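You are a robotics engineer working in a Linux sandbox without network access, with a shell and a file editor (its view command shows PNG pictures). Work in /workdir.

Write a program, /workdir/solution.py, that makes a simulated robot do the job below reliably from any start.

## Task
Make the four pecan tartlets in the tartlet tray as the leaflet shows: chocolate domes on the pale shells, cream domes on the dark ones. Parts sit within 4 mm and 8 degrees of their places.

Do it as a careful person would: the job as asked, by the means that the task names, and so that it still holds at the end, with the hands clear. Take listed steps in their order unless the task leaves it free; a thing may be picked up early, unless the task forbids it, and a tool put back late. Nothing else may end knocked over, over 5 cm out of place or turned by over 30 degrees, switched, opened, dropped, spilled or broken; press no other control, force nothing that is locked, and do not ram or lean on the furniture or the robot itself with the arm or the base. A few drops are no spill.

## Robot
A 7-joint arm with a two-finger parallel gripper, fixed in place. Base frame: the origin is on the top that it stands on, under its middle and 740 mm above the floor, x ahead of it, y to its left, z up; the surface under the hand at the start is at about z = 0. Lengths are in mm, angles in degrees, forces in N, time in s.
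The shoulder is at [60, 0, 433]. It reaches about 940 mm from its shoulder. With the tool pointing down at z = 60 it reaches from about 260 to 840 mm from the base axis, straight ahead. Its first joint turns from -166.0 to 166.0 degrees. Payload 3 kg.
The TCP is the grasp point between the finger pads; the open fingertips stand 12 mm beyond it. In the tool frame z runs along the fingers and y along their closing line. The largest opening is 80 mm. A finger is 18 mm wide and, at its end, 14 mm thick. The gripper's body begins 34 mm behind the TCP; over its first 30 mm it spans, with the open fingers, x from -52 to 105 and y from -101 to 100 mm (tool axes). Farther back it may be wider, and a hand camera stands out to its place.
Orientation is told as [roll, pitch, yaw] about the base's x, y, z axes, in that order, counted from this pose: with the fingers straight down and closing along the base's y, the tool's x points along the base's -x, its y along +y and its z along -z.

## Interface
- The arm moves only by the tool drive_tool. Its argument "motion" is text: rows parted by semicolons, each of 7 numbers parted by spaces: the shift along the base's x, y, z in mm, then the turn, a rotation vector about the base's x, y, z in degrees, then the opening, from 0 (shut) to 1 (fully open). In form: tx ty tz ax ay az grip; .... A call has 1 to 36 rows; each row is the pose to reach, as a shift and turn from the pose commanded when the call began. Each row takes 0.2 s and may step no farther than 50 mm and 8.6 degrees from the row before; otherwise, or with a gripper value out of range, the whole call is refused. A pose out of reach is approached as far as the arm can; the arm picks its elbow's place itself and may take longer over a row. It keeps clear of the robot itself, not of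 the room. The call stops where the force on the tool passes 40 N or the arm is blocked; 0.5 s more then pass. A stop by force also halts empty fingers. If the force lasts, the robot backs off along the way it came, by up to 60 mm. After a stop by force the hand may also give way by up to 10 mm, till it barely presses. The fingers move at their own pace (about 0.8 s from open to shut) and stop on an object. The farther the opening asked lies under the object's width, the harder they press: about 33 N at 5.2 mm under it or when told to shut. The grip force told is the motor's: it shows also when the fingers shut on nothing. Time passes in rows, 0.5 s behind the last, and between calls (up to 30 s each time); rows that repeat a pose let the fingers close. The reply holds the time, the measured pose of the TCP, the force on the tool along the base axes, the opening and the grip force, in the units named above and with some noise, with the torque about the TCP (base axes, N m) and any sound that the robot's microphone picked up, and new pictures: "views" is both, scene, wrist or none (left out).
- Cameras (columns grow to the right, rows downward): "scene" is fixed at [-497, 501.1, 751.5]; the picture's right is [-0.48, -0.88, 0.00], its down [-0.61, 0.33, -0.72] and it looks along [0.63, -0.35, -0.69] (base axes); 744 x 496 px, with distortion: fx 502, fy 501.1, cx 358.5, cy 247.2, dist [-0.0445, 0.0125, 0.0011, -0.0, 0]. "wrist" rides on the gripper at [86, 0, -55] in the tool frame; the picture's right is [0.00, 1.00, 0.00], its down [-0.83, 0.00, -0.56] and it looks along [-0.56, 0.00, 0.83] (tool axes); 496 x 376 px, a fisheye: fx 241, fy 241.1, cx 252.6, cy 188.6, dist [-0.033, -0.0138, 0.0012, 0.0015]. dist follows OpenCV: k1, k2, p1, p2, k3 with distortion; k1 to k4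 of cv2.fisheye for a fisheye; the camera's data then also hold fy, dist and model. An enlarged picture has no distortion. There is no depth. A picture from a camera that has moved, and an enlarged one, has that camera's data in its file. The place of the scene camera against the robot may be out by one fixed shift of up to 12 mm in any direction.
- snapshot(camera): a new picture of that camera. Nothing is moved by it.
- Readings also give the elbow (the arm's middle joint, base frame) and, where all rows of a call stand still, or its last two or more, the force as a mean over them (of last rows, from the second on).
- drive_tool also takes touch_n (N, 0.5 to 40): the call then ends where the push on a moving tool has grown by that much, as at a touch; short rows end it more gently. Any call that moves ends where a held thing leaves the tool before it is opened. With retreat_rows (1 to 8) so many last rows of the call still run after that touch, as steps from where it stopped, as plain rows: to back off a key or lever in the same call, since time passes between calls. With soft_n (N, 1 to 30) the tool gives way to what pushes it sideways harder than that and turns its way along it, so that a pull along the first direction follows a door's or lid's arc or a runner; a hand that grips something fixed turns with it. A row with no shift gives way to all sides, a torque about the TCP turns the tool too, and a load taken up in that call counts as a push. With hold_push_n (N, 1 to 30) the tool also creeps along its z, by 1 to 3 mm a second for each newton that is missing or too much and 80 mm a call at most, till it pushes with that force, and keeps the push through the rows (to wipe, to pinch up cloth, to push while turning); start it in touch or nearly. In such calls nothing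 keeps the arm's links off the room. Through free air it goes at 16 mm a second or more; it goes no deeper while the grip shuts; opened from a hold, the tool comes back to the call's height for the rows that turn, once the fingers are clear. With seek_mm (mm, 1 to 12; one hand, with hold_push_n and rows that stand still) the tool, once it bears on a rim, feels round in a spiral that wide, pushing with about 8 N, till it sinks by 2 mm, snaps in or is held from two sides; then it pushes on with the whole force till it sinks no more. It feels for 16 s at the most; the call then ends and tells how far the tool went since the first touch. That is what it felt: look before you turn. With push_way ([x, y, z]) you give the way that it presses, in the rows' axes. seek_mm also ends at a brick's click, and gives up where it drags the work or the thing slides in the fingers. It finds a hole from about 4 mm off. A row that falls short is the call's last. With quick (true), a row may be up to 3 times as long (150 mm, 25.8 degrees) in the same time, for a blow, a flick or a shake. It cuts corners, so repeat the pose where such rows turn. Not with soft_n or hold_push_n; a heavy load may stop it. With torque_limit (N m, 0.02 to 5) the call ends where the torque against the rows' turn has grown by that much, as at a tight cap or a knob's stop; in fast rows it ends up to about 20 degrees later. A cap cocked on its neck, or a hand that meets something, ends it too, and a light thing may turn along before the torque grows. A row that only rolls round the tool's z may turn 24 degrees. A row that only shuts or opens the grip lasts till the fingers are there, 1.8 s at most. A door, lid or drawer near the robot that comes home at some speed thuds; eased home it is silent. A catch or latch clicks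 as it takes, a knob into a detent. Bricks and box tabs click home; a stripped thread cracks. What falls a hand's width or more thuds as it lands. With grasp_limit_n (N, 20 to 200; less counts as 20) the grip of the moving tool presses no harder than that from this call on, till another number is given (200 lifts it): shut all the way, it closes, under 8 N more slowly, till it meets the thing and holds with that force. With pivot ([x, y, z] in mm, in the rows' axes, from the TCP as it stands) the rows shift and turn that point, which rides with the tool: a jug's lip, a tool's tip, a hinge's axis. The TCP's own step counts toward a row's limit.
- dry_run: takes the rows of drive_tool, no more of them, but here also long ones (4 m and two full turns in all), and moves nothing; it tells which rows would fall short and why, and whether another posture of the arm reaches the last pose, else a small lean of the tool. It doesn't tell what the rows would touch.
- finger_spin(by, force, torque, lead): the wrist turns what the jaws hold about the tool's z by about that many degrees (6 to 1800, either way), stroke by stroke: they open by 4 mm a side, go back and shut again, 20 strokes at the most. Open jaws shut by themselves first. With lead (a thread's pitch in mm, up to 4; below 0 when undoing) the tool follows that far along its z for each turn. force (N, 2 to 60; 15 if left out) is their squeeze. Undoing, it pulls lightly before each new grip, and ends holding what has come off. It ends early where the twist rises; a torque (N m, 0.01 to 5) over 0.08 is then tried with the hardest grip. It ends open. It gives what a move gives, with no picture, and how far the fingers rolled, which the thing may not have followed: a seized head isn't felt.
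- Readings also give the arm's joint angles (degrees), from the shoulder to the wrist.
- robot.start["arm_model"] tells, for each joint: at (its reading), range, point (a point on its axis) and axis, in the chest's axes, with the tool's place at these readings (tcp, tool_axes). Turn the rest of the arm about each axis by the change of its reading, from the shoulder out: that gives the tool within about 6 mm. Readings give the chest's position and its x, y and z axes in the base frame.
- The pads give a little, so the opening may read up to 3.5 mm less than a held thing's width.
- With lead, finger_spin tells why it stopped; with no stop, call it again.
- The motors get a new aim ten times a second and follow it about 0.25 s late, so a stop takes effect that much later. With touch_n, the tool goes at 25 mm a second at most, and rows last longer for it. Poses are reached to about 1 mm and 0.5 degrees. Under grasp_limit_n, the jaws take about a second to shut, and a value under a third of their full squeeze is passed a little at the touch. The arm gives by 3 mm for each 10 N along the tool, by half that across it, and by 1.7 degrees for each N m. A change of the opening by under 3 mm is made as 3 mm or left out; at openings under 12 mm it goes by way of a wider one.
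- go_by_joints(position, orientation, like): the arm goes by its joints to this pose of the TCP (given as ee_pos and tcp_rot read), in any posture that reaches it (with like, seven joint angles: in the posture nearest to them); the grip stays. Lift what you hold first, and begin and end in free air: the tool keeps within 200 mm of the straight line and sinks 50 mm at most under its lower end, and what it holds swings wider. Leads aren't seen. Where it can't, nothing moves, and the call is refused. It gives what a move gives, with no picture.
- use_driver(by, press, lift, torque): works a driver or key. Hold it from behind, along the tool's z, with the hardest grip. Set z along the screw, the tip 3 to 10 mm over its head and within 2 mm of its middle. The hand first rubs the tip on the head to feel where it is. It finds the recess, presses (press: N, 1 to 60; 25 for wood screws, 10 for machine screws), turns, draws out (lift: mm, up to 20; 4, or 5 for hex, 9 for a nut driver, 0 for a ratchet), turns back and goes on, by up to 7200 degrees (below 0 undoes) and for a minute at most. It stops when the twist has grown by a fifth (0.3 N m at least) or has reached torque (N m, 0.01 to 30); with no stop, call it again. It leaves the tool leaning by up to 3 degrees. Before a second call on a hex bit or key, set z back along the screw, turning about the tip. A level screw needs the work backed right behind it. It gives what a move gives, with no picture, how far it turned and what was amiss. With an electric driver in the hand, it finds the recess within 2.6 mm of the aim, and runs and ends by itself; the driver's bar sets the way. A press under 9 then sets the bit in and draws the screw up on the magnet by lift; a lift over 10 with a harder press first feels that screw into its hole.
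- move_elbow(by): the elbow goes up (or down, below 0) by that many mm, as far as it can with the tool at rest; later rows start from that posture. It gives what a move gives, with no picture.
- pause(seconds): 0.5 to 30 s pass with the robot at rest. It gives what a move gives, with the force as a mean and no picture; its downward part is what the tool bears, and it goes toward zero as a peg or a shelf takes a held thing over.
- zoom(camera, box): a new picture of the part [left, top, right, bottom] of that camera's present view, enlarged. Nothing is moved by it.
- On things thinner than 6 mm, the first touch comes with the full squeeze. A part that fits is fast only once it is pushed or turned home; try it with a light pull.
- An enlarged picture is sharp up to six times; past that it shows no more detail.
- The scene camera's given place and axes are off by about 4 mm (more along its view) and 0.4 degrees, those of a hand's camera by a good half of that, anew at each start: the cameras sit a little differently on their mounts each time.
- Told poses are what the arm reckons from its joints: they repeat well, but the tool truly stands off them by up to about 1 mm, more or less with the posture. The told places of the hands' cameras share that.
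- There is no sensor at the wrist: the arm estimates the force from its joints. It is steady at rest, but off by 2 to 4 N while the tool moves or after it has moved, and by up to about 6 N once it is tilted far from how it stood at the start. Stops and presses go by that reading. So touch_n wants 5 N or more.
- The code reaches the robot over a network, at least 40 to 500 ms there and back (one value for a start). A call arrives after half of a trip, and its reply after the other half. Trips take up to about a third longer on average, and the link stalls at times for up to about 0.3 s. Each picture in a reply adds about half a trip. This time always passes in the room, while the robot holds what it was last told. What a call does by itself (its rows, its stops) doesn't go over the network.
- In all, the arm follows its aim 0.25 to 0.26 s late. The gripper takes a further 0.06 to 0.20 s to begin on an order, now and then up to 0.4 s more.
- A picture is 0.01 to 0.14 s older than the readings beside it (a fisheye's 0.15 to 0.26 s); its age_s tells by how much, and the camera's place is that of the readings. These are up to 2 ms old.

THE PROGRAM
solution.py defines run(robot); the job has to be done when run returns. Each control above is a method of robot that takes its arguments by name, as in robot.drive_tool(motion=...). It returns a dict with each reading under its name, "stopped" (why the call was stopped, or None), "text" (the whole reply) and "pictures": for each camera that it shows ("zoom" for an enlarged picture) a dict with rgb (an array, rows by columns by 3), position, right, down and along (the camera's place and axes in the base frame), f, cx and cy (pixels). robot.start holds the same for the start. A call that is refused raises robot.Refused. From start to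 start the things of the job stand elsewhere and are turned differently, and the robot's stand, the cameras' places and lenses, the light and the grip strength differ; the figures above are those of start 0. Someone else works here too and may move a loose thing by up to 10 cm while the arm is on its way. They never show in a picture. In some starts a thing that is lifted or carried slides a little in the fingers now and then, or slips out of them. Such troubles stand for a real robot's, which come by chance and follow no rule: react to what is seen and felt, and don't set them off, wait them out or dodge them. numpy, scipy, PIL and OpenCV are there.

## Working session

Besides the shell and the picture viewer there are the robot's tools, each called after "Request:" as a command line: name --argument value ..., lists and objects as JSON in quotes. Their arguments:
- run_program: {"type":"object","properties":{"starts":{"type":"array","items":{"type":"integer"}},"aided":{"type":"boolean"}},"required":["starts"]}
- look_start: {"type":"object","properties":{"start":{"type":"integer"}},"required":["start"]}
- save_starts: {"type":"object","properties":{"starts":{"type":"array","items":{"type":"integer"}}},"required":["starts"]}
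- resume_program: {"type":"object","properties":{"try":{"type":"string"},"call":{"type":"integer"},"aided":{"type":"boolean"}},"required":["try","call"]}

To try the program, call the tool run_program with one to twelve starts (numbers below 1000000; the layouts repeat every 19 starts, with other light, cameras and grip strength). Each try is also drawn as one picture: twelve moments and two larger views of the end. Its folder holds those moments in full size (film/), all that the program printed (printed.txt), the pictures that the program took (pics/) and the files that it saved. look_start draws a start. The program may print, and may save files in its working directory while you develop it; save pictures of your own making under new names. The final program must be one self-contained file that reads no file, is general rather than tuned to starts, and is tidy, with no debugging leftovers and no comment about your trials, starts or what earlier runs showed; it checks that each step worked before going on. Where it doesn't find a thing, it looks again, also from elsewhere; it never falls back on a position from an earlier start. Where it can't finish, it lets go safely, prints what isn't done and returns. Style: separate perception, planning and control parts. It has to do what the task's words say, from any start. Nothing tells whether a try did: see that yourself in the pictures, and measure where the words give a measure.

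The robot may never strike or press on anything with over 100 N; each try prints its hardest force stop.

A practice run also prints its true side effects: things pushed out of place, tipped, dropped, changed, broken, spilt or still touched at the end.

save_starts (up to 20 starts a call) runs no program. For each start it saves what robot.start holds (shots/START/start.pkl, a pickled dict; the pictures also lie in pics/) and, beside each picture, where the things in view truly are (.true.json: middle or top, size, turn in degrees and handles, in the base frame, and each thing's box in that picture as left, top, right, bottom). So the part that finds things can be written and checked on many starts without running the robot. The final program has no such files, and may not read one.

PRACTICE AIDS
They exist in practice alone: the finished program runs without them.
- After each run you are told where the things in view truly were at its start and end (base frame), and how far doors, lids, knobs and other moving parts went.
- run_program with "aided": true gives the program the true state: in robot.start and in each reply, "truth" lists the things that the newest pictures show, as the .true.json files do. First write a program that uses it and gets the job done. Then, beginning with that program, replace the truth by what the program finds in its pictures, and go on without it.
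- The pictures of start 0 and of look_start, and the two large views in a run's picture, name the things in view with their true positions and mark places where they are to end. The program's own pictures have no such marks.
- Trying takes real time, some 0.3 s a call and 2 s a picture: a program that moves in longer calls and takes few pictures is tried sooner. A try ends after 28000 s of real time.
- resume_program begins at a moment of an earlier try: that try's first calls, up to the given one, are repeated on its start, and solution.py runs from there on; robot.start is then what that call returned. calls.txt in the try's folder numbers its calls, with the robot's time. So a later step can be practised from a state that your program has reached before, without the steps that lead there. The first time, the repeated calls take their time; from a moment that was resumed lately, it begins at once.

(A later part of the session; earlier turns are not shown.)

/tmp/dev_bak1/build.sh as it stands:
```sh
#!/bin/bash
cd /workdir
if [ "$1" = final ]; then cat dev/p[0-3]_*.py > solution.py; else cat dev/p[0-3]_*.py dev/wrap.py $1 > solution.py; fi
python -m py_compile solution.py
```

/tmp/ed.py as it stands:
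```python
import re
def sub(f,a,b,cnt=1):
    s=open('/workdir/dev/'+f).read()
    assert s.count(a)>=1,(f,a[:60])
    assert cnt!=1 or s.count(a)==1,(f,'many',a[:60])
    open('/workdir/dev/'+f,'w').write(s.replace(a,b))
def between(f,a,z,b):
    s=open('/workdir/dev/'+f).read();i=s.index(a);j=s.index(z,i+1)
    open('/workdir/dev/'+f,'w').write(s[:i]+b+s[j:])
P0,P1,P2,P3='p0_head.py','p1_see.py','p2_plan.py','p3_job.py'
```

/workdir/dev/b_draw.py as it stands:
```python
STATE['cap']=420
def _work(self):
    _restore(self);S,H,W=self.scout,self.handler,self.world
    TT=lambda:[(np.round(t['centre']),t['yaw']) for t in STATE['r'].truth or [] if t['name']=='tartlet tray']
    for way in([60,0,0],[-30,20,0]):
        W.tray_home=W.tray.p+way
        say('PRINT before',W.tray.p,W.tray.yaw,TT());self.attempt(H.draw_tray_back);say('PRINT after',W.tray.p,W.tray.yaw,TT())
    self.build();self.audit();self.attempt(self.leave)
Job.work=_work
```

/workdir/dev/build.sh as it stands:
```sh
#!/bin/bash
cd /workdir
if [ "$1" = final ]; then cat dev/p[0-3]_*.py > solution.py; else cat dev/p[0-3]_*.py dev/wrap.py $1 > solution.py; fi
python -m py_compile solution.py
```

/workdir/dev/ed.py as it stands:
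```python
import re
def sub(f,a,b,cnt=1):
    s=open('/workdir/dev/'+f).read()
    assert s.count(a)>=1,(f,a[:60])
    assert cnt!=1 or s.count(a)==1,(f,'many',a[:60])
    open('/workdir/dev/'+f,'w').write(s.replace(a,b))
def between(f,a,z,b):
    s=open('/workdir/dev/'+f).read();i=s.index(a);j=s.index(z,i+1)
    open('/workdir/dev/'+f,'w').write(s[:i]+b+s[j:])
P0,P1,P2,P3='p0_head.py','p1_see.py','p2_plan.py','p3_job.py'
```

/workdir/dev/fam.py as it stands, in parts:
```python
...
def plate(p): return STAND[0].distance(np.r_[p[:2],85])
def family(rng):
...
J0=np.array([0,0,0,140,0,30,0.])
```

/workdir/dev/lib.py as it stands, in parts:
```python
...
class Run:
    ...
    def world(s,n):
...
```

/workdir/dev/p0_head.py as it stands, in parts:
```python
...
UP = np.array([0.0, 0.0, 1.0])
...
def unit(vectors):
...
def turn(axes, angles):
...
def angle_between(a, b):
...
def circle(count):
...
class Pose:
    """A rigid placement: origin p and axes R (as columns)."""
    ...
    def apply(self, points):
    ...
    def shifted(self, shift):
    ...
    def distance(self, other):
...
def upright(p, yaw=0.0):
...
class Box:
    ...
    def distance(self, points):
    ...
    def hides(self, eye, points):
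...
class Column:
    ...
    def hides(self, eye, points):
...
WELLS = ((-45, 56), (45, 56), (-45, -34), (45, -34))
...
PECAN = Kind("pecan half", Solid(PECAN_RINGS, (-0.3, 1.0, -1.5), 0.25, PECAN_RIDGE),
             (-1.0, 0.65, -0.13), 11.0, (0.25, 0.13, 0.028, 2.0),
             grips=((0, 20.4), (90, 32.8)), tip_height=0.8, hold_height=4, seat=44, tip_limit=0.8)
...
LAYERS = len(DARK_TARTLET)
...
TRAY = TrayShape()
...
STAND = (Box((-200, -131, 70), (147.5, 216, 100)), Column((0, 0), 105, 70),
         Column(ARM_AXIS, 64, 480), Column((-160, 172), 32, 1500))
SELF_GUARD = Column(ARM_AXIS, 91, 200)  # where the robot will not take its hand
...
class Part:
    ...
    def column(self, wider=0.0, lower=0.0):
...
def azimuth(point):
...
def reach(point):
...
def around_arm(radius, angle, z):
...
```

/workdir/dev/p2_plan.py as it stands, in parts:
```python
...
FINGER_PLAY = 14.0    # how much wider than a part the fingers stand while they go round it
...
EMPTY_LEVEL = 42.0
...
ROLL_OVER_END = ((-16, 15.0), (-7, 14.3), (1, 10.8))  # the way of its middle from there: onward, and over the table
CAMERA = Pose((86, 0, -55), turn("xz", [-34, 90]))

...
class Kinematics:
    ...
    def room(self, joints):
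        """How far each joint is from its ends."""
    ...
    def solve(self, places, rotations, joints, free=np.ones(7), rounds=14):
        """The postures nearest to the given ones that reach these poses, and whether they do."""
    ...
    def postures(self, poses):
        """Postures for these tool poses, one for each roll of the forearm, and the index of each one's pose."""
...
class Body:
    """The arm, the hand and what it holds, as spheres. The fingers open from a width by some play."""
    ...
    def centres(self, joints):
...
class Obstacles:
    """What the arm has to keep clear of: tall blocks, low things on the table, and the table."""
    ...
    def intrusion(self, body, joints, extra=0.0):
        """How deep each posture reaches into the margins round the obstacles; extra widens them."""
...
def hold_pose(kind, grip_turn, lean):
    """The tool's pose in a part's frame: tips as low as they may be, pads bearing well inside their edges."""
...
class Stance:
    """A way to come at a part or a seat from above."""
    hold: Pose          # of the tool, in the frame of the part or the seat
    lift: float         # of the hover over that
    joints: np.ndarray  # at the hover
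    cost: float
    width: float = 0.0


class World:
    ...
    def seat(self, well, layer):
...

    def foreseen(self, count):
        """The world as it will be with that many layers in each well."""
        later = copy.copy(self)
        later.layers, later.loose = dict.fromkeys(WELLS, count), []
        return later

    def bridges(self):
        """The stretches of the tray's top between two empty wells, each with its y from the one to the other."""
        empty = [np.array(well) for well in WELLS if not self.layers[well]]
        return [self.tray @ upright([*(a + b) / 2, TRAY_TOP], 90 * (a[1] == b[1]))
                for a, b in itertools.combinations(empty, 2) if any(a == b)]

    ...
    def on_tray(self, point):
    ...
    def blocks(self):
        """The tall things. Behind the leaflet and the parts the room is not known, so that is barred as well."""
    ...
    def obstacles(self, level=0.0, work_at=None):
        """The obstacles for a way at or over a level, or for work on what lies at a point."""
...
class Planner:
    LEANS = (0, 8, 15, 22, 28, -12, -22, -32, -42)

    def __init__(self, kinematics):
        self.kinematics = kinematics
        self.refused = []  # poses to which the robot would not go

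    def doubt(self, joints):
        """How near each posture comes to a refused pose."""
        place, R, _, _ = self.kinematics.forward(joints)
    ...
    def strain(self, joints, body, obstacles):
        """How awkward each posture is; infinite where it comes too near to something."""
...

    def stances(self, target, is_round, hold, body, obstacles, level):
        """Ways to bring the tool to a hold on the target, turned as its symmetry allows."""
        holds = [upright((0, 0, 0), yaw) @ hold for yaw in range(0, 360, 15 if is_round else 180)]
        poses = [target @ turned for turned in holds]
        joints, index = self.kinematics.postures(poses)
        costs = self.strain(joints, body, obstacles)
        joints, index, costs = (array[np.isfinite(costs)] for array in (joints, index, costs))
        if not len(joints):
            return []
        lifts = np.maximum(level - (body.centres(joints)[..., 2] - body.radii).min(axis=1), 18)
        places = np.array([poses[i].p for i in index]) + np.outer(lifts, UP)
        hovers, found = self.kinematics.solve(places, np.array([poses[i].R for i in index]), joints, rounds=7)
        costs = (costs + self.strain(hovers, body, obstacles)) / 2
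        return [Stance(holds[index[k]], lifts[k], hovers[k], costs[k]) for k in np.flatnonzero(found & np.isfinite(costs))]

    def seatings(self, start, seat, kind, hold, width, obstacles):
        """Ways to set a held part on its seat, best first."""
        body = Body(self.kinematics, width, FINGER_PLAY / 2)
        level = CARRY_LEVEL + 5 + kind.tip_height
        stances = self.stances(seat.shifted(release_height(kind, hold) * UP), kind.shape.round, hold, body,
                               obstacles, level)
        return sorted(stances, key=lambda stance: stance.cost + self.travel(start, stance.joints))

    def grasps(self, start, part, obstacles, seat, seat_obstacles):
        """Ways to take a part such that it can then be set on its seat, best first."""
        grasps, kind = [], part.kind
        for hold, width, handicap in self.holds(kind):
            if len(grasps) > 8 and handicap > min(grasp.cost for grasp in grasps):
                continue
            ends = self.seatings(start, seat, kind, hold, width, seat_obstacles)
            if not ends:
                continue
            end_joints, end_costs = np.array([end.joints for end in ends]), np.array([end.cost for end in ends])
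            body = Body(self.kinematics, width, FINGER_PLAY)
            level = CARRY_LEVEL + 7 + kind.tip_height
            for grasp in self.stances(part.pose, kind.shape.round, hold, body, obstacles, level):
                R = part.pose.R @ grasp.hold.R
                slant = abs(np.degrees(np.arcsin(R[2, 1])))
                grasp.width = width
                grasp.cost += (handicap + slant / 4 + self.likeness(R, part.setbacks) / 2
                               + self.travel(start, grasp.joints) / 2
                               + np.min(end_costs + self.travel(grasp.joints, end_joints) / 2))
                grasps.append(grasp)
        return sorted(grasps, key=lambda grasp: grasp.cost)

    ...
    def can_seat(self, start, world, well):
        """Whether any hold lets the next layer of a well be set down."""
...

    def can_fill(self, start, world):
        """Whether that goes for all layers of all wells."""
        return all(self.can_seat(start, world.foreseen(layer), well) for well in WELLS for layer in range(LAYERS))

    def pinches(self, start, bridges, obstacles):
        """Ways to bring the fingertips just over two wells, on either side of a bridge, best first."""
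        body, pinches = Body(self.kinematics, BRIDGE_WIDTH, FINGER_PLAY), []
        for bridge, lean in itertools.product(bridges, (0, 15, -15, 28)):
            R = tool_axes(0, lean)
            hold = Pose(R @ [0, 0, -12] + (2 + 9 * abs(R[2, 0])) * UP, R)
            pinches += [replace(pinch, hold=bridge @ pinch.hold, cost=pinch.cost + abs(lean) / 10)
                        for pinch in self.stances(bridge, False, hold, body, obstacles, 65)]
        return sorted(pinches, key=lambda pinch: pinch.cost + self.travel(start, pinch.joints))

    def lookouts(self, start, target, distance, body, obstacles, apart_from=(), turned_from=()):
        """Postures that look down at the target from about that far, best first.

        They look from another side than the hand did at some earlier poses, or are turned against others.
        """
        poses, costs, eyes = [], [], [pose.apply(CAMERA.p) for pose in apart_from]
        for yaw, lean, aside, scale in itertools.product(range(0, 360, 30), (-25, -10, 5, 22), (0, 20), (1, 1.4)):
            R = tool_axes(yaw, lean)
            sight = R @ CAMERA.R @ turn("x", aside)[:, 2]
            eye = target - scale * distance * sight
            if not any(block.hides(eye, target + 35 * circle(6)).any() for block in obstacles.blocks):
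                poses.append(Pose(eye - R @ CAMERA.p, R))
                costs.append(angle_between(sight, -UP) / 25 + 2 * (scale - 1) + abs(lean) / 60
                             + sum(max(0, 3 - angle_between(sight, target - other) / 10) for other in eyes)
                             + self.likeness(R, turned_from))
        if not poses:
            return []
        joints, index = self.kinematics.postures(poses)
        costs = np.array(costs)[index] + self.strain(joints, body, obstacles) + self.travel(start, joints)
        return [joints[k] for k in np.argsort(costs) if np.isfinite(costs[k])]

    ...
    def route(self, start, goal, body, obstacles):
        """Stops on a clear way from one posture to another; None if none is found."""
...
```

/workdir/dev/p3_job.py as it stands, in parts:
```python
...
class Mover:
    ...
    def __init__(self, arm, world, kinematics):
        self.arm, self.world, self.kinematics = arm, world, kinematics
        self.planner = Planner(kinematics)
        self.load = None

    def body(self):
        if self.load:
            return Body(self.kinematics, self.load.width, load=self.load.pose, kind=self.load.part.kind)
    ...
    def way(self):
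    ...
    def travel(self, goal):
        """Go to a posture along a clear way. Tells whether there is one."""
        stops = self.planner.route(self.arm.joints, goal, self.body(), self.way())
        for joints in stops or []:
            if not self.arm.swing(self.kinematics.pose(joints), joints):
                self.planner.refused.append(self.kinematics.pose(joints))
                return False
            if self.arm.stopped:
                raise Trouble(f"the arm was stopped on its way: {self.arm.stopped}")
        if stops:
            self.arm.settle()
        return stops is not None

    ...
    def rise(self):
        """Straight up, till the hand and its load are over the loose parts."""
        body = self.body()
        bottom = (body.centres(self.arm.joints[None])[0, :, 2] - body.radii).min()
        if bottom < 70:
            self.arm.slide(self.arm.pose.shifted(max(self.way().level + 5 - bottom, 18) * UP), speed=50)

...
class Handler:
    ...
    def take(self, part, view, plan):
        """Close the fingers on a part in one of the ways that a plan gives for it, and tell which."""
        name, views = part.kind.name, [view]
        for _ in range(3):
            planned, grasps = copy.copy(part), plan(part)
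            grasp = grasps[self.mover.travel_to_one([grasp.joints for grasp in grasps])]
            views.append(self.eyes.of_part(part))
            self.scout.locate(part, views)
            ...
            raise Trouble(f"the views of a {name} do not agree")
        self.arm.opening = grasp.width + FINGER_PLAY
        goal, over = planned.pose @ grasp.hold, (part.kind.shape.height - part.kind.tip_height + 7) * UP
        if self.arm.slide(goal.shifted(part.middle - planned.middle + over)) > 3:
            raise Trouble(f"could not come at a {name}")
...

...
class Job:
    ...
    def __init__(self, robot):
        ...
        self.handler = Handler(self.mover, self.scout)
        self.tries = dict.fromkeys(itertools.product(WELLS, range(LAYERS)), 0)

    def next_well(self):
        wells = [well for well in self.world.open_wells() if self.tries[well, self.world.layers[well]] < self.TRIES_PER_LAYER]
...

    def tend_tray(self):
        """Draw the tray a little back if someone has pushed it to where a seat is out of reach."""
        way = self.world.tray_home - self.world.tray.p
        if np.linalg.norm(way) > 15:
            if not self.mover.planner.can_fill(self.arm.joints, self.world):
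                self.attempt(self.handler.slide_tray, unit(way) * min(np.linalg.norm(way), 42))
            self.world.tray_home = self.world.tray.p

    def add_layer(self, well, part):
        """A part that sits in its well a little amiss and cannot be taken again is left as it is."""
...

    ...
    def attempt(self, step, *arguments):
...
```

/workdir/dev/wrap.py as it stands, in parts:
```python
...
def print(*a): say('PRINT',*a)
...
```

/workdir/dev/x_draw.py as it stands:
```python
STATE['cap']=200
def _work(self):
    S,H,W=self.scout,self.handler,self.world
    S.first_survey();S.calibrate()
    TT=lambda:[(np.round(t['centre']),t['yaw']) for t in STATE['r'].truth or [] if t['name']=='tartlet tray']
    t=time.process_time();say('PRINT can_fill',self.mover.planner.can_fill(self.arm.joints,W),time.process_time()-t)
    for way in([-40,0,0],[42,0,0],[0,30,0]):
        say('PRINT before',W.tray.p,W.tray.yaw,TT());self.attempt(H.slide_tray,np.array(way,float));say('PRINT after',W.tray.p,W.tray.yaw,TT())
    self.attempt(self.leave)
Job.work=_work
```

```bash
cd /workdir/dev; cat > t_diag.py <<'E'
from fam import *
def scan(target,kind,w,play,at):
    O=w.obstacles(work_at=at);rows=[]
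    for (gt,width) in kind.grips:
        body=Body(K,width,play)
        for lean in (-50,-42,-32,-22,-12,0,8,15,22,28,35,42,50):
          for aside in (0,-6,6):
            hold=hold_pose(kind,gt,lean)@Pose((aside,0,0)) if not aside else Pose(hold_pose(kind,gt,lean).p+turn('z',gt)@[aside,0,0],hold_pose(kind,gt,lean).R)
            for flip in (0,180):
                pose=target@upright((0,0,0),flip)@hold
                J,_=K.postures([pose])
                if not len(J): continue
                C=body.centres(J)
                g=lambda b:(b.distance(C)-body.radii).min(1)
                pl=g(STAND[0]);col=np.minimum(g(STAND[1]),g(STAND[2]));sg=g(SELF_GUARD)
                low=np.min([g(t) for t in O.things],0);fl=(C[...,2]-body.radii-body.floors).min(1)
                m=np.min([pl-9,col-9,sg-9,low-2,fl*5+0.01],0);k=np.argmax(m)
                rows.append((m[k],'grip %d lean %d aside %d flip %d: plate %.0f col %.0f guard %.0f low %.1f floor %.1f room %.0f'%(gt,lean,aside,flip,pl[k],col[k],sg[k],low[k],fl[k],K.room(J[k]).min()),np.int32(J[k])))
    return sorted(rows,key=lambda r:-r[0])
for seed in map(int,sys.argv[1:]):
    w=family(np.random.default_rng(seed));P=Planner(K);sp=upright(around_arm(480,0,0))
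    for part in w.loose:
        if reach(part.pose.p)<200 and not P.grasps(J0,part,w.obstacles(work_at=part.middle),sp,Obstacles([],[])):
            print(seed,'pecan',part.pose.p[:2],'%.0f'%part.pose.yaw)
            for r in scan(part.pose,PECAN,w,14,part.middle)[:3]: print('    %.1f'%r[0],*r[1:])
    for well in WELLS:
        l=w.foreseen(3)
        if not P.can_seat(J0,l,well):
            s=l.seat(well,3);print(seed,'seat',s.p[:2],'%.0f'%s.yaw)
            for r in scan(s.shifted(0.5*UP),PECAN,l,7,s.p)[:3]: print('    %.1f'%r[0],*r[1:])
E
python t_diag.py 0 1 5 6 14 17 28 38 47 67 72 76 100 103 116
```

```text
0 seat [183.4 -62.4] 49
    -0.5 grip 90 lean -50 aside 6 flip 180: plate 9 col 53 guard 26 low 3.8 floor 44.8 room 16 [-22  33  -6 157  20  40  -9]
    -5.9 grip 90 lean -50 aside 0 flip 180: plate 3 col 47 guard 20 low 3.8 floor 44.8 room 15 [-44  33   7 159   0  37   5]
    -6.6 grip 90 lean -42 aside 6 flip 180: plate 2 col 37 guard 10 low 3.8 floor 44.8 room 11 [-59  32  16 163 -20  29  19]
1 pecan [ 178.4 -116.6] -135
    13.5 grip 90 lean -42 aside 6 flip 0: plate 26 col 68 guard 41 low 15.5 floor 14.3 room 18 [-60  38   8 155 -20  30  14]
    13.1 grip 90 lean -50 aside 6 flip 0: plate 32 col 84 guard 57 low 15.1 floor 14.3 room 23 [-45  39   0 150   0  39   0]
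    11.9 grip 90 lean -42 aside 0 flip 0: plate 22 col 62 guard 35 low 13.9 floor 14.3 room 17 [-30  37  -7 156  20  29 -13]
5 seat [197.5  75.5] -50
    0.3 grip 90 lean -50 aside 6 flip 0: plate 9 col 73 guard 46 low 3.8 floor 44.8 room 22 [ 91  47 -37 152  45  54 -37]
    -4.3 grip 90 lean -50 aside 0 flip 0: plate 5 col 67 guard 40 low 3.8 floor 44.8 room 21 [-13  41  30 153 -45  53  28]
    -5.0 grip 90 lean -42 aside 6 flip 0: plate 4 col 57 guard 30 low 3.8 floor 44.8 room 13 [ 60  32 -16 160  20  32 -18]
6 pecan [ 161.3 -120. ] -128
    16.7 grip 90 lean -50 aside 6 flip 0: plate 27 col 72 guard 45 low 18.7 floor 14.3 room 22 [-55  40   6 151 -20  39  10]
    14.8 grip 90 lean -50 aside 0 flip 0: plate 24 col 66 guard 39 low 16.8 floor 14.3 room 25 [-124   73   47  146  -75   84   45]
    13.8 grip 90 lean -42 aside 6 flip 0: plate 23 col 57 guard 30 low 18.2 floor 14.3 room 23 [-118   61   43  151  -75   66   44]
14 pecan [ 170.8 -111.9] -128
    16.7 grip 90 lean -50 aside 6 flip 0: plate 28 col 75 guard 48 low 18.7 floor 14.3 room 25 [  7  50 -29 148  45  50 -35]
    14.8 grip 90 lean -50 aside 0 flip 0: plate 24 col 69 guard 42 low 16.8 floor 14.3 room 21 [-37  39  -3 152   0  37  -2]
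    14.7 grip 90 lean -42 aside 6 flip 0: plate 24 col 58 guard 31 low 18.2 floor 14.3 room 16 [-37  37  -3 157   0  26  -2]
14 pecan [ 120.4 -167.5] -136
    13.5 grip 90 lean -42 aside 6 flip 0: plate 22 col 75 guard 48 low 15.5 floor 14.3 room 18 [-45  38 -11 155   0  28 -10]
    13.1 grip 90 lean -50 aside 6 flip 0: plate 27 col 90 guard 63 low 15.1 floor 14.3 room 27 [ -2  55 -35 146  45  51 -42]
    10.9 grip 90 lean -50 aside 0 flip 0: plate 23 col 84 guard 57 low 12.9 floor 14.3 room 23 [-43  41 -11 150   0  38  -9]
17 pecan [ 140.6 -154.6] -130
    16.7 grip 90 lean -50 aside 6 flip 0: plate 29 col 86 guard 59 low 18.7 floor 14.3 room 26 [-129   73   49  143  -75   87   41]
    15.5 grip 90 lean -42 aside 6 flip 0: plate 24 col 71 guard 44 low 18.2 floor 14.3 room 25 [ 30  72 -46 149  75  68 -58]
    14.8 grip 90 lean -50 aside 0 flip 0: plate 28 col 81 guard 54 low 16.8 floor 14.3 room 26 [  3  54 -33 148  45  50 -41]
28 seat [196.8  86.3] 139
    -5.7 grip 0 lean -50 aside 6 flip 180: plate 7 col 30 guard 3 low 3.8 floor 44.8 room 17 [-101   78   42  157  -75   63   75]
    -10.4 grip 0 lean -50 aside 0 flip 180: plate 2 col 26 guard -1 low 3.8 floor 44.8 room 12 [-69  54  33 161 -45  32  57]
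    -11.0 grip 0 lean 42 aside -6 flip 0: plate 1 col 25 guard -2 low -5.9 floor 20.7 room 5 [ -42   39   29  168    0   13 -151]
38 pecan [ 183.2 -101. ] -131
    16.7 grip 90 lean -50 aside 6 flip 0: plate 27 col 77 guard 50 low 18.7 floor 14.3 room 25 [-86  49  28 148 -45  51  33]
    13.5 grip 90 lean -50 aside 0 flip 0: plate 22 col 72 guard 45 low 16.8 floor 14.3 room 22 [-59  41  11 151 -20  39  15]
    13.4 grip 90 lean -42 aside 6 flip 0: plate 22 col 61 guard 34 low 18.2 floor 14.3 room 17 [-25  37  -7 156  20  29 -13]
38 pecan [ 130.3 -154.1] -139
    13.5 grip 90 lean -42 aside 6 flip 0: plate 24 col 67 guard 40 low 15.5 floor 14.3 room 18 [-33  39 -15 155  20  29 -21]
    13.1 grip 90 lean -50 aside 6 flip 0: plate 28 col 83 guard 56 low 15.1 floor 14.3 room 26 [-96  45  24 147 -45  51  26]
    10.9 grip 90 lean -50 aside 0 flip 0: plate 24 col 77 guard 50 low 12.9 floor 14.3 room 22 [-47  40  -7 151   0  38  -6]
47 pecan [ 133.2 -151.5] -128
    16.7 grip 90 lean -50 aside 6 flip 0: plate 26 col 79 guard 52 low 18.7 floor 14.3 room 22 [-36  41 -11 151   0  37 -10]
    12.2 grip 90 lean -50 aside 0 flip 0: plate 21 col 74 guard 47 low 16.8 floor 14.3 room 25 [  3  54 -33 149  45  48 -42]
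    11.0 grip 90 lean -42 aside 6 flip 0: plate 20 col 65 guard 38 low 18.2 floor 14.3 room 24 [-121   57   41  150  -75   66   38]
67 seat [182.1 -18.3] -87
    1.8 grip 90 lean 28 aside -6 flip 180: plate 29 col 42 guard 15 low 3.8 floor 44.8 room 13 [  11   46  -19  146 -150  -19  -39]
    1.8 grip 90 lean -50 aside 6 flip 0: plate 29 col 39 guard 12 low 3.8 floor 44.8 room 21 [ 90  76 -50 153  75  85 -54]
    -0.0 grip 90 lean 28 aside 0 flip 180: plate 23 col 36 guard 9 low 3.8 floor 44.8 room 12 [-16  46  22 150 130 -21  52]
72 seat [214.3  54.6] -45
    1.8 grip 0 lean -42 aside 6 flip 0: plate 13 col 40 guard 13 low 3.8 floor 44.8 room 8 [-39  35  26 166  20  19  11]
    1.8 grip 0 lean -50 aside 6 flip 0: plate 18 col 46 guard 19 low 3.8 floor 44.8 room 12 [-51  40  28 161   0  28  23]
    1.8 grip 0 lean -50 aside 0 flip 0: plate 13 col 41 guard 14 low 3.8 floor 44.8 room 12 [-38  37  23 161  20  29   9]
76 pecan [179.2  19.5] -86
    12.3 grip 90 lean 35 aside -6 flip 180: plate 26 col 48 guard 21 low 17.8 floor 3.0 room 7 [ -7  57  17 136 150 -26  34]
    6.3 grip 90 lean 35 aside 0 flip 180: plate 20 col 42 guard 15 low 16.4 floor 3.0 room 7 [  10   37    2  167   20   10 -192]
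    4.4 grip 90 lean 28 aside -6 flip 180: plate 15 col 20 guard 13 low 17.3 floor 14.3 room 4 [   3   38   -3  170  -20   -1 -163]
100 pecan [ 164.8 -119.8] -141
    13.1 grip 90 lean -50 aside 6 flip 0: plate 27 col 77 guard 50 low 15.1 floor 14.3 room 25 [ -4  48 -28 148  45  51 -31]
    11.8 grip 90 lean -42 aside 6 flip 0: plate 21 col 61 guard 34 low 15.5 floor 14.3 room 17 [-65  38   8 156 -20  29  14]
    10.9 grip 90 lean -50 aside 0 flip 0: plate 22 col 71 guard 44 low 12.9 floor 14.3 room 25 [-95  48  28 149 -45  50  33]
100 pecan [ 110.4 -171.4] -133
    13.1 grip 90 lean -50 aside 6 flip 0: plate 23 col 87 guard 62 low 15.1 floor 14.3 room 24 [-58  39  -3 150 -20  39   1]
    10.4 grip 90 lean -50 aside 0 flip 0: plate 19 col 81 guard 56 low 12.9 floor 14.3 room 26 [-87  42  16 148 -45  49  19]
    9.8 grip 90 lean -42 aside 6 flip 0: plate 19 col 75 guard 48 low 15.5 floor 14.3 room 24 [-127   56   41  149  -75   66   35]
103 seat [181.1  38.4] -40
    -16.9 grip 0 lean 50 aside -6 flip 180: plate -8 col 30 guard 3 low -11.8 floor 5.1 room 10 [ -58   41   26  164  -20   29 -148]
    -16.9 grip 0 lean -50 aside 6 flip 0: plate -8 col 30 guard 3 low 3.8 floor 44.8 room 12 [ -6  33   0 161  45  37 -13]
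    -20.1 grip 90 lean 8 aside 0 flip 180: plate -11 col 3 guard -10 low 3.8 floor 44.8 room 5 [ -41   36   25  169 -130   29 -115]
116 pecan [177.7  20.5] -86
    10.8 grip 90 lean 35 aside -6 flip 180: plate 24 col 47 guard 20 low 17.8 floor 3.0 room 7 [   4   37    2  167    0   10 -177]
    4.8 grip 90 lean 35 aside 0 flip 180: plate 18 col 41 guard 14 low 16.4 floor 3.0 room 4 [-16  59  27 141 130 -29  55]
    3.0 grip 90 lean 28 aside -6 flip 180: plate 14 col 39 guard 12 low 17.3 floor 14.3 room 14 [  11   51  -11  142 -150  -16  -32]
116 pecan [177.7 -54.5] -94
    13.4 grip 90 lean 35 aside -6 flip 180: plate 24 col 49 guard 22 low 15.8 floor 3.0 room 8 [  -4   37   -7  166    0   10 -187]
    7.4 grip 90 lean 35 aside 0 flip 180: plate 18 col 39 guard 16 low 14.7 floor 3.0 room 14 [ -60   42   19  160  -75   35 -137]
    6.4 grip 90 lean -50 aside 6 flip 0: plate 34 col 42 guard 15 low 15.1 floor 14.3 room 21 [-45  43  16 153 -45  44  25]
```

```bash
cd /workdir/dev && mkdir -p ../bak/c && cp p[0-3]_*.py wrap.py ../bak/c/ && grep -n "lift\|tray_home\|can_fill" p[0-3]_*.py wrap.py x_draw.py b_draw.py; python - <<'E'
from ed import *
sub(P2,'''    lift: float         # of the hover over that
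    joints: np.ndarray  # at the hover
''','''    way: np.ndarray     # from there towards the hover, for each millimetre of height
    joints: np.ndarray  # at the hover
''')
sub(P2,"LEANS = (0, 8, 15, 22, 28, -12, -22, -32, -42)","LEANS = (0, 8, 15, 22, 28, -12, -22, -32, -42, 35, -50)")
between(P2,'    def stances(self','    def seatings(','''    def stances(self, target, is_round, hold, body, obstacles, level, aslant=False):
        """Ways to bring the tool to a hold on the target, turned as its symmetry allows.

        They lead straight down, or where that is barred and they may be aslant, along the fingers.
        """
        holds = [upright((0, 0, 0), yaw) @ hold for yaw in range(0, 360, 15 if is_round else 180)]
        poses = [target @ turned for turned in holds]
        joints, index = self.kinematics.postures(poses)
        costs, stances = self.strain(joints, body, obstacles), []
        waiting = np.isfinite(costs)
        for slant in (0, 1)[:1 + aslant]:
            joints, index, costs = joints[waiting], index[waiting], costs[waiting]
            if not len(joints):
                break
            places, rotations = np.array([poses[i].p for i in index]), np.array([poses[i].R for i in index])
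            ways = UP + slant * (rotations[:, :, 2] / rotations[:, 2:, 2] - UP)
            lifts = np.maximum(level - (body.centres(joints)[..., 2] - body.radii).min(axis=1), 18)
            hovers, found = self.kinematics.solve(places + lifts[:, None] * ways, rotations, joints, rounds=7)
            totals = (costs + self.strain(hovers, body, obstacles)) / 2 + 5 * slant
            waiting = ~found | np.isinf(totals) | (obstacles.intrusion(body, (joints + hovers) / 2) > 2)
            stances += [Stance(holds[index[k]], ways[k], hovers[k], totals[k]) for k in np.flatnonzero(~waiting)]
        return stances

''')
sub(P2,"self.stances(part.pose, kind.shape.round, hold, body, obstacles, level):","self.stances(part.pose, kind.shape.round, hold, body, obstacles, level, aslant=True):")
sub(P2,'''            if not any(block.hides(eye, target + 35 * circle(6)).any() for block in obstacles.blocks):
                poses.append(Pose(eye - R @ CAMERA.p, R))
                costs.append(angle_between(sight, -UP) / 25 + 2 * (scale - 1) + abs(lean) / 60
''','''            hidden = np.any([block.hides(eye, target + 35 * circle(6))
                             for block in obstacles.blocks if block is not SELF_GUARD], axis=0).sum()
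            if hidden < 3:
                poses.append(Pose(eye - R @ CAMERA.p, R))
                costs.append(angle_between(sight, -UP) / 25 + 2 * (scale - 1) + abs(lean) / 60 + 4 * hidden
''')
between(P2,'    def can_fill(','    def pinches(','''    def barred_seats(self, start, world, shift=0.0):
        """For how many layers of all wells that fails, with the tray shifted."""
        return sum(not self.can_seat(start, world.foreseen(layer, shift), well) for well in WELLS for layer in range(LAYERS))

    def tray_shift(self, start, world):
        """The slide of the tray that brings the most seats into reach; None if none is needed or none helps."""
        best, fewest = None, self.barred_seats(start, world)
        for shift in world.tray_shifts():
            if fewest and (barred := self.barred_seats(start, world, shift)) < fewest:
                best, fewest = shift, barred
        return best

''')
between(P2,'    def foreseen(','    def bridges(','''    def foreseen(self, count, shift):
        """The world as it will be with that many layers in each well, and the tray shifted."""
        later = copy.copy(self)
        later.layers, later.loose, later.tray = dict.fromkeys(WELLS, count), [], self.tray.shifted(shift)
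        return later

    def tray_shifts(self):
        """Short slides of the tray that push nothing else: back to where it stood, then away from the robot."""
        back, rim = self.tray_home - self.tray.p, self.tray.apply(TRAY.samples[0] - 8 * UP)
        things = [part.column() for part in self.loose if not self.on_tray(part.middle)] + self.rail + self.blocks()
        shifts = [TRAY_SLIDE * turn("z", azimuth(self.tray.p) + aside)[:, 0] for aside in (0, -30, 30, -60, 60)]
        return [unit(back) * min(np.linalg.norm(back), TRAY_SLIDE)] + [
            shift for shift in shifts if all(thing.distance(rim + shift).min() > 3 for thing in things)]

''')
sub(P2,"CAMERA = Pose(","TRAY_SLIDE = 42.0     # as far as the tray may be moved\nCAMERA = Pose(")
between(P3,'    def tend_tray(','    def add_layer(','''    def tend_tray(self):
        """Slide the tray a little if it stands, or has been pushed to, where a seat is out of reach."""
        if not self.tray_tended or np.linalg.norm(self.world.tray_home - self.world.tray.p) > 15:
            shift = self.mover.planner.tray_shift(self.arm.joints, self.world)
            if shift is not None:
                self.attempt(self.handler.slide_tray, shift)
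            self.world.tray_home, self.tray_tended = self.world.tray.p, True

''')
sub(P3,"range(LAYERS)), 0)\n","range(LAYERS)), 0)\n        self.tray_tended = False\n")
sub(P3,"        self.load = None\n\n    def body","        self.load = None\n        self.way_out = UP  # from where the hand is at work, for each millimetre of height\n\n    def body")
sub(P3,"        stops = self.planner.route(self.arm.joints, goal, self.body(), self.way())\n","        stops, self.way_out = self.planner.route(self.arm.joints, goal, self.body(), self.way()), UP\n")
sub(P3,'"""Straight up, till','"""Up, till')
sub(P3,"+ 5 - bottom, 18) * UP), speed=50)","+ 5 - bottom, 18) * self.way_out), speed=50)")
sub(P3,'''        self.arm.opening = grasp.width + FINGER_PLAY
        goal, over = planned.pose @ grasp.hold, (part.kind.shape.height - part.kind.tip_height + 7) * UP
''','''        self.arm.opening, self.mover.way_out = grasp.width + FINGER_PLAY, grasp.way
        goal, over = planned.pose @ grasp.hold, (part.kind.shape.height - part.kind.tip_height + 7) * grasp.way
''')
E
cat > t_fam.py <<'E'
from fam import *
bad=0
for seed in range(int(sys.argv[1]),int(sys.argv[2])):
    w=family(np.random.default_rng(seed));P=Planner(K);notes=[];t0=time.time()
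    b=P.barred_seats(J0,w)
    if b:
        s=P.tray_shift(J0,w);print(seed,w.tag,'barred',b,'shift',s,'%.0fs'%(time.time()-t0),'pinches',len(P.pinches(J0,w.bridges(),w.obstacles())))
        if s is None or P.barred_seats(J0,w,s): notes.append('SEATS')
    sp=upright(around_arm(480,0,0))
    for part in w.loose:
        if reach(part.pose.p)<260:
            g=P.grasps(J0,part,w.obstacles(work_at=part.middle),sp,Obstacles([],[]))
            if not g: notes.append('pecan %s yaw %.0f plate %.0f reach %.0f'%(part.pose.p[:2].round(),part.pose.yaw,plate(part.pose.p),reach(part.pose.p)))
            if not P.lookouts(J0,part.middle,170,Body(K,80),w.obstacles(EMPTY_LEVEL)): notes.append('look %s'%part.pose.p[:2].round())
    if notes: bad+=1;print(seed,w.tag,'|',' | '.join(notes),flush=True)
print('bad',bad)
E
export OMP_NUM_THREADS=1 OPENBLAS_NUM_THREADS=1; time (timeout 550 python t_fam.py 0 100 > /tmp/s1.txt &  timeout 550 python t_fam.py 100 200 > /tmp/s2.txt; wait); cat /tmp/s1.txt /tmp/s2.txt | cut -c1-200
```

```text
p2_plan.py:156:    lift: float         # of the hover over that
p2_plan.py:174:        self.tray_home = None  # where the tray stood before anyone pushed it
p2_plan.py:433:        lifts = np.maximum(level - (body.centres(joints)[..., 2] - body.radii).min(axis=1), 18)
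p2_plan.py:434:        places = np.array([poses[i].p for i in index]) + np.outer(lifts, UP)
p2_plan.py:437:        return [Stance(holds[index[k]], lifts[k], hovers[k], costs[k]) for k in np.flatnonzero(found & np.isfinite(costs))]
p2_plan.py:492:    def can_fill(self, start, world):
p3_job.py:251:                self.world.tray_home = self.world.tray.p
p3_job.py:585:        way = self.world.tray_home - self.world.tray.p
p3_job.py:587:            if not self.mover.planner.can_fill(self.arm.joints, self.world):
p3_job.py:589:            self.world.tray_home = self.world.tray.p
x_draw.py:6:    t=time.process_time();say('PRINT can_fill',self.mover.planner.can_fill(self.arm.joints,W),time.process_time()-t)
b_draw.py:6:        W.tray_home=W.tray.p+way
0 135 -148 -203 barred 1 shift [ 39.8 -13.4  -0. ] 4s pinches 71
2 90 -242 -183 barred 3 shift [39.  15.6  0. ] 8s pinches 41
5 45 -422 -193 barred 1 shift [39.9 13.   0. ] 4s pinches 99
28 45 -431 -167 barred 1 shift [41.9 -3.3 -0. ] 4s pinches 100
67 90 -287 -195 barred 1 shift [41.3  7.7  0. ] 6s pinches 33
74 45 -421 -191 barred 1 shift [37.4 19.2  0. ] 4s pinches 138
76 90 -94 -179 | pecan [179.  20.] yaw -86 plate 32 reach 121
bad 1
103 45 -455 -161 barred 1 shift [41.2  8.2  0. ] 4s pinches 76
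116 90 -92 -178 | pecan [178.  20.] yaw -86 plate 30 reach 119
176 45 -426 -170 barred 1 shift [37.8 18.4  0. ] 5s pinches 79
179 45 -459 -198 barred 1 shift [41.4  7.3  0. ] 4s pinches 98
bad 1
real	5m8.103s
user	9m18.555s
sys	0m3.667s
```

```bash
cd /workdir/dev && grep -h "== grasps pecan" ../runs/04[1-4]*/log.txt | awk '{gsub(/[][]/," "); print}' | awk '{r=sqrt(($6-60)^2+$7^2); if(r<150) print r, $0}' | sort -n | cut -c1-140 | head -12; cat > t_d2.py <<'E'
from fam import *
for seed in (76,116):
    w=family(np.random.default_rng(seed));P=Planner(K);part=min(w.loose,key=lambda p:reach(p.pose.p));O=w.obstacles(work_at=part.middle)
    sp=upright(around_arm(480,0,0))
    for hold,width,h in P.holds(PECAN):
        body=Body(K,width,14)
        poses=[part.pose@upright((0,0,0),y)@hold for y in (0,180)];J,i=K.postures(poses)
        if not len(J): continue
        c=P.strain(J,body,O)
        if np.isfinite(c).any():
            print(seed,width,'lean %.0f'%angle_between(hold.R[:,2],-UP),np.isfinite(c).sum(),len(P.stances(part.pose,False,hold,body,O,43.8,True)),len(P.seatings(J0,sp,PECAN,hold,width,Obstacles([],[]))))
            for k in np.flatnonzero(np.isfinite(c)):
                R=poses[i[k]].R;p=poses[i[k]].p
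                for way in (UP,R[:,2]/R[2,2]):
                    H,f=K.solve((p+29*way)[None],R[None],J[k][None],rounds=7);C=body.centres(H)
                    print('    ',np.int32(J[k]),way,f,np.int32(H[0]),[round(float((b.distance(C)-body.radii).min())) for b in (*STAND[:3],SELF_GUARD)])
E
python t_d2.py
```

```text
129.016  483  == grasps pecan half  189.   2.  14.  5  -15  47  24 148 132 -22  53  lean 28 w 32.8 cost 6.4
129.016  539  == grasps pecan half  189.   2.  14.  5  -15  47  24 148 132 -22  53  lean 28 w 32.8 cost 6.4
137.801  518  == grasps pecan half  185. -58.  14.  7    14   49  -32  148 -132  -21  -68  lean 28 w 32.8 cost 7.5
139.129  499  == grasps pecan half  186. -59.  14.  5  -18  46  16 148 131 -21  40  lean 28 w 32.8 cost 7.4
141.152  465  == grasps pecan half  192. -50.  14.  13   -8  41  11 153 130 -12  46  lean 22 w 32.8 cost 5.9
141.51  476  == grasps pecan half  192. -51.  14.  13   -8  41  11 153 130 -12  45  lean 22 w 32.8 cost 5.8
146.537  521  == grasps pecan half  197. -52.  14.  25   -8  41  11 152 130 -13  44  lean 22 w 32.8 cost 5.2
146.86  583  == grasps pecan half  188. -72.  14.  20   30  39 -28 161  40  34 -38  lean 42 w 32.8 cost 6.3
147.353  527  == grasps pecan half  188. -73.  14.  20   -44   29    4  166  -67   19 -144  lean 28 w 32.8 cost 5.5
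147.472  527  == grasps pecan half  198. -52.  14.  25   -9  41  11 152 130 -13  44  lean 22 w 32.8 cost 5.2
76 32.8 lean 35 9 7 0
     [  16   56  -14  137 -150  -25  -30] [0. 0. 1.] [ True] [  18   51  -16  141 -151  -27  -29] [22, 61, 42, 15]
     [  16   56  -14  137 -150  -25  -30] [0.7 0.1 1. ] [ True] [  20   51  -17  138 -151  -30  -28] [38, 82, 63, 36]
     [  26   58  -24  141 -130  -29  -51] [0. 0. 1.] [False] [  29   54  -27  144 -132  -31  -49] [22, 61, 42, 15]
     [  26   58  -24  141 -130  -29  -51] [0.7 0.1 1. ] [False] [  31   55  -29  141 -133  -35  -47] [38, 82, 63, 36]
     [ -47   46   23  160  -75   34 -127] [0. 0. 1.] [ True] [ -50   39   28  165  -68   35 -131] [22, 61, 30, 15]
     [ -47   46   23  160  -75   34 -127] [0.7 0.1 1. ] [ True] [ -50   39   31  163  -64   36 -134] [38, 82, 49, 36]
     [ -13   39    3  164  -45   14 -146] [0. 0. 1.] [ True] [ -18   31    9  168  -41   18 -149] [22, 61, 31, 15]
     [ -13   39    3  164  -45   14 -146] [0.7 0.1 1. ] [ True] [ -21   31   12  166  -38   22 -151] [38, 82, 52, 36]
     [  -1   38    0  167  -20   10 -164] [0. 0. 1.] [ True] [  -4   30    3  170  -19   14 -164] [22, 61, 42, 15]
     [  -1   38    0  167  -20   10 -164] [0.7 0.1 1. ] [ True] [  -6   29    5  168  -18   18 -165] [38, 82, 63, 36]
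     [   4   37    1  167    0    9 -178] [0. 0. 1.] [ True] [   3   29    2  171    0   13 -178] [22, 61, 42, 15]
     [   4   37    1  167    0    9 -178] [0.7 0.1 1. ] [ True] [   3   28    2  168    0   17 -178] [38, 82, 63, 36]
     [  10   37    2  167   20   10 -192] [0. 0. 1.] [ True] [  12   29    0  170   19   14 -191] [22, 61, 42, 15]
     [  10   37    2  167   20   10 -192] [0.7 0.1 1. ] [ True] [  14   29   -1  168   18   18 -190] [38, 82, 63, 36]
     [-16  59  27 141 130 -29  54] [0. 0. 1.] [False] [-19  55  30 144 132 -31  53] [22, 61, 42, 15]
     [-16  59  27 141 130 -29  54] [0.7 0.1 1. ] [False] [-21  56  31 141 133 -35  51] [38, 82, 63, 36]
     [ -6  57  16 137 150 -25  34] [0. 0. 1.] [ True] [ -8  51  18 141 151 -27  33] [22, 61, 42, 15]
     [ -6  57  16 137 150 -25  34] [0.7 0.1 1. ] [ True] [-10  52  19 138 151 -30  32] [38, 82, 63, 36]
116 32.8 lean 35 9 7 0
     [  16   56  -13  138 -150  -24  -30] [0. 0. 1.] [ True] [  18   51  -15  141 -151  -26  -29] [20, 60, 41, 14]
     [  16   56  -13  138 -150  -24  -30] [0.7 0.  1. ] [ True] [  19   51  -16  138 -151  -29  -28] [37, 80, 61, 34]
     [  26   58  -24  141 -130  -29  -51] [0. 0. 1.] [False] [  29   54  -27  144 -132  -31  -49] [20, 60, 41, 14]
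     [  26   58  -24  141 -130  -29  -51] [0.7 0.  1. ] [False] [  31   55  -29  141 -133  -34  -47] [37, 80, 61, 34]
     [ -46   46   23  160  -75   33 -127] [0. 0. 1.] [ True] [ -50   39   28  165  -68   34 -131] [20, 60, 28, 14]
     [ -46   46   23  160  -75   33 -127] [0.7 0.  1. ] [ True] [ -50   39   30  163  -64   36 -134] [37, 80, 48, 34]
     [ -12   39    3  164  -45   14 -146] [0. 0. 1.] [ True] [ -18   31    8  169  -41   18 -149] [20, 60, 29, 14]
     [ -12   39    3  164  -45   14 -146] [0.7 0.  1. ] [ True] [ -21   31   12  166  -38   22 -151] [37, 80, 50, 34]
     [  -1   38    1  167  -20    9 -163] [0. 0. 1.] [ True] [  -4   30    3  171  -19   14 -164] [20, 60, 41, 14]
     [  -1   38    1  167  -20    9 -163] [0.7 0.  1. ] [ True] [  -6   29    6  168  -18   18 -165] [37, 80, 61, 34]
     [   4   38    2  167    0    9 -177] [0. 0. 1.] [False] [   3   29    2  171    0   13 -177] [20, 60, 41, 14]
     [   4   38    2  167    0    9 -177] [0.7 0.  1. ] [ True] [   3   28    2  168    0   17 -177] [37, 80, 61, 34]
     [  10   38    2  167   20    9 -191] [0. 0. 1.] [ True] [  12   29    1  171   19   14 -191] [20, 60, 41, 14]
     [  10   38    2  167   20    9 -191] [0.7 0.  1. ] [ True] [  14   29   -1  168   18   18 -190] [37, 80, 61, 34]
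     [-16  59  27 141 130 -29  55] [0. 0. 1.] [False] [-19  55  30 144 132 -31  53] [20, 60, 41, 14]
     [-16  59  27 141 130 -29  55] [0.7 0.  1. ] [False] [-21  56  31 141 133 -34  51] [37, 80, 61, 34]
     [ -6  57  16 138 150 -24  34] [0. 0. 1.] [ True] [ -8  51  18 141 151 -26  33] [20, 60, 41, 14]
     [ -6  57  16 138 150 -24  34] [0.7 0.  1. ] [ True] [-10  52  19 138 151 -29  32] [37, 80, 61, 34]
```

```bash
cd /workdir/dev && cat > x_slant.py <<'E'

# force slanted, steep grasps
_st0=Planner.stances
def _st(self,target,is_round,hold,body,obstacles,level,aslant=False):
    S=_st0(self,target,is_round,hold,body,obstacles,level,aslant)
    if not aslant: return S
    out=[]
    lean=angle_between(hold.R[:,2],-UP)
    for s in S:
        P=target@s.hold;way=P.R[:,2]/P.R[2,2];H=self.kinematics.pose(s.joints);lift=H.p[2]-P.p[2]
        j,f=self.kinematics.solve((P.p+lift*way)[None],P.R[None],s.joints[None])
        if f[0] and np.isfinite(self.strain(j,body,obstacles)[0]) and lean>31 and target.p[2]<16 and not STATE['job'].world.on_tray(target.p):
            out.append(Stance(s.hold,way,j[0],s.cost))
        else: out.append(replace(s,cost=s.cost+8))
    return out
Planner.stances=_st
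_h0=Planner.holds
def _h(self,kind):
    H=_h0(self,kind);n=STATE['job'].world.layers;c=sum(n.values())
    want=(50,35,50,42)[c%4]
    return [(h,w,(0 if abs(angle_between(h.R[:,2],-UP)-want)<1 else 4)+x/5) for h,w,x in H]
Planner.holds=_h
E
cd ..; dev/build.sh dev/x_slant.py
```

```text
(no output)
```

Request:
run_program --starts '[70,63]' --aided true

```text
start 70: the program ran to its end; ended at 884 s after 642 calls; force stops 0; side effects: none; picture: runs/045_start70/film.png
truly, at the start (base frame, mm): tartlet tray middle [347.0, -21.0, 8.0], turned -140.0 degrees; plain tartlet shell middle [588.0, 358.0, 15.0], turned -35.0 degrees; pecan filling disc middle [718.0, 371.0, 8.0], turned -28.0 degrees; chocolate dome middle [126.0, -397.0, 12.0], turned -48.0 degrees; pecan half middle [182.0, -122.0, 19.0], turned -131.0 degrees; cocoa tartlet shell middle [534.0, 239.0, 16.0], turned -118.0 degrees; pecan filling disc middle [481.0, 69.0, 14.0], turned -81.0 degrees; bourbon cream dome middle [284.0, -165.0, 15.0], turned 90.0 degrees; pecan half middle [129.0, -175.0, 19.0], turned -139.0 degrees; cocoa tartlet shell middle [412.0, 164.0, 16.0], turned 37.0 degrees; pecan filling disc middle [588.0, 29.0, 8.0], turned 165.0 degrees; bourbon cream dome middle [290.0, -277.0, 9.0], turned 99.0 degrees; plain tartlet shell middle [708.0, 99.0, 10.0], turned 47.0 degrees; pecan filling disc middle [658.0, 237.0, 14.0], turned 133.0 degrees; chocolate dome middle [36.0, -466.0, 9.0], turned -155.0 degrees; shell board middle [559.0, 191.0, 3.0], turned -135.0 degrees
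truly, at the end (base frame, mm): tartlet tray middle [347.0, -21.0, 8.0], turned -140.0 degrees; plain tartlet shell middle [360.0, 34.0, 17.0], turned 14.0 degrees; pecan filling disc middle [418.0, -35.0, 19.0], turned -158.0 degrees; chocolate dome middle [347.0, -92.0, 35.0], turned -17.0 degrees; pecan half middle [291.0, -24.0, 49.0], turned -139.0 degrees; cocoa tartlet shell middle [417.0, -34.0, 17.0], turned -96.0 degrees; pecan filling disc middle [292.0, -25.0, 19.0], turned -144.0 degrees; bourbon cream dome middle [292.0, -25.0, 35.0], turned 103.0 degrees; pecan half middle [349.0, -93.0, 49.0], turned -140.0 degrees; cocoa tartlet shell middle [292.0, -25.0, 17.0], turned 10.0 degrees; pecan filling disc middle [347.0, -93.0, 19.0], turned -175.0 degrees; bourbon cream dome middle [418.0, -34.0, 35.0], turned -170.0 degrees; pecan half middle [359.0, 35.0, 49.0], turned -139.0 degrees; plain tartlet shell middle [348.0, -93.0, 17.0], turned -52.0 degrees; pecan filling disc middle [360.0, 34.0, 19.0], turned -149.0 degrees; chocolate dome middle [360.0, 34.0, 35.0], turned -67.0 degrees
TRUE 1.1 0.6 0.4 1.7 | 0.5 1.5 0.4 1.7 | 1.1 1.7 0.4 1.7 | 19.0y0 0.5y0 1.2y1 0.3y1
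calls 642 real 457 cpu 120 layers [4, 4, 4, 4] troubles 1

start 63: the program ran to its end; ended at 1222 s after 778 calls; force stops 0; side effects: none; picture: runs/045_start63/film.png
truly, at the start (base frame, mm): tartlet tray middle [272.0, 222.0, 8.0], turned -89.0 degrees; plain tartlet shell middle [160.0, 606.0, 15.0], turned -132.0 degrees; pecan filling disc middle [282.0, 582.0, 14.0], turned 60.0 degrees; chocolate dome middle [335.0, -98.0, 13.0], turned -44.0 degrees; pecan half middle [189.0, 2.0, 19.0], turned -87.0 degrees; cocoa tartlet shell middle [218.0, 391.0, 16.0], turned -81.0 degrees; pecan filling disc middle [146.0, 500.0, 11.0], turned 91.0 degrees; bourbon cream dome middle [262.0, -191.0, 15.0], turned -88.0 degrees; pecan half middle [188.0, -73.0, 19.0], turned -95.0 degrees; cocoa tartlet shell middle [406.0, 629.0, 10.0], turned -104.0 degrees; pecan filling disc middle [347.0, 487.0, 14.0], turned -95.0 degrees; pecan half middle [187.0, -147.0, 19.0], turned -87.0 degrees; plain tartlet shell middle [101.0, 288.0, 10.0], turned -94.0 degrees; pecan filling disc middle [393.0, 721.0, 8.0], turned 41.0 degrees; chocolate dome middle [238.0, -267.0, 15.0], turned -180.0 degrees; pecan half middle [185.0, -222.0, 19.0], turned -95.0 degrees
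truly, at the end (base frame, mm): tartlet tray middle [272.0, 222.0, 8.0], turned -89.0 degrees; plain tartlet shell middle [329.0, 178.0, 17.0], turned -77.0 degrees; pecan filling disc middle [328.0, 179.0, 19.0], turned -29.0 degrees; chocolate dome middle [235.0, 265.0, 35.0], turned -6.0 degrees; pecan half middle [238.0, 176.0, 49.0], turned -88.0 degrees; cocoa tartlet shell middle [238.0, 176.0, 17.0], turned -136.0 degrees; pecan filling disc middle [236.0, 266.0, 19.0], turned 125.0 degrees; bourbon cream dome middle [239.0, 176.0, 35.0], turned -45.0 degrees; pecan half middle [236.0, 266.0, 49.0], turned 91.0 degrees; cocoa tartlet shell middle [327.0, 268.0, 17.0], turned 147.0 degrees; pecan filling disc middle [239.0, 175.0, 19.0], turned -178.0 degrees; bourbon cream dome middle [325.0, 268.0, 35.0], turned -35.0 degrees; pecan half middle [329.0, 178.0, 49.0], turned -89.0 degrees; plain tartlet shell middle [237.0, 267.0, 17.0], turned -101.0 degrees; pecan filling disc middle [326.0, 269.0, 19.0], turned -136.0 degrees; chocolate dome middle [329.0, 179.0, 35.0], turned -132.0 degrees
TRUE 0.2 0.2 0.6 0.9 | 1.6 1.3 1.3 1.4 | 2.2 1.0 2.6 0.5 | - 0.2y0 1.3y0 0.9y1
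calls 778 real 591 cpu 135 layers [4, 4, 4, 4] troubles 2
```

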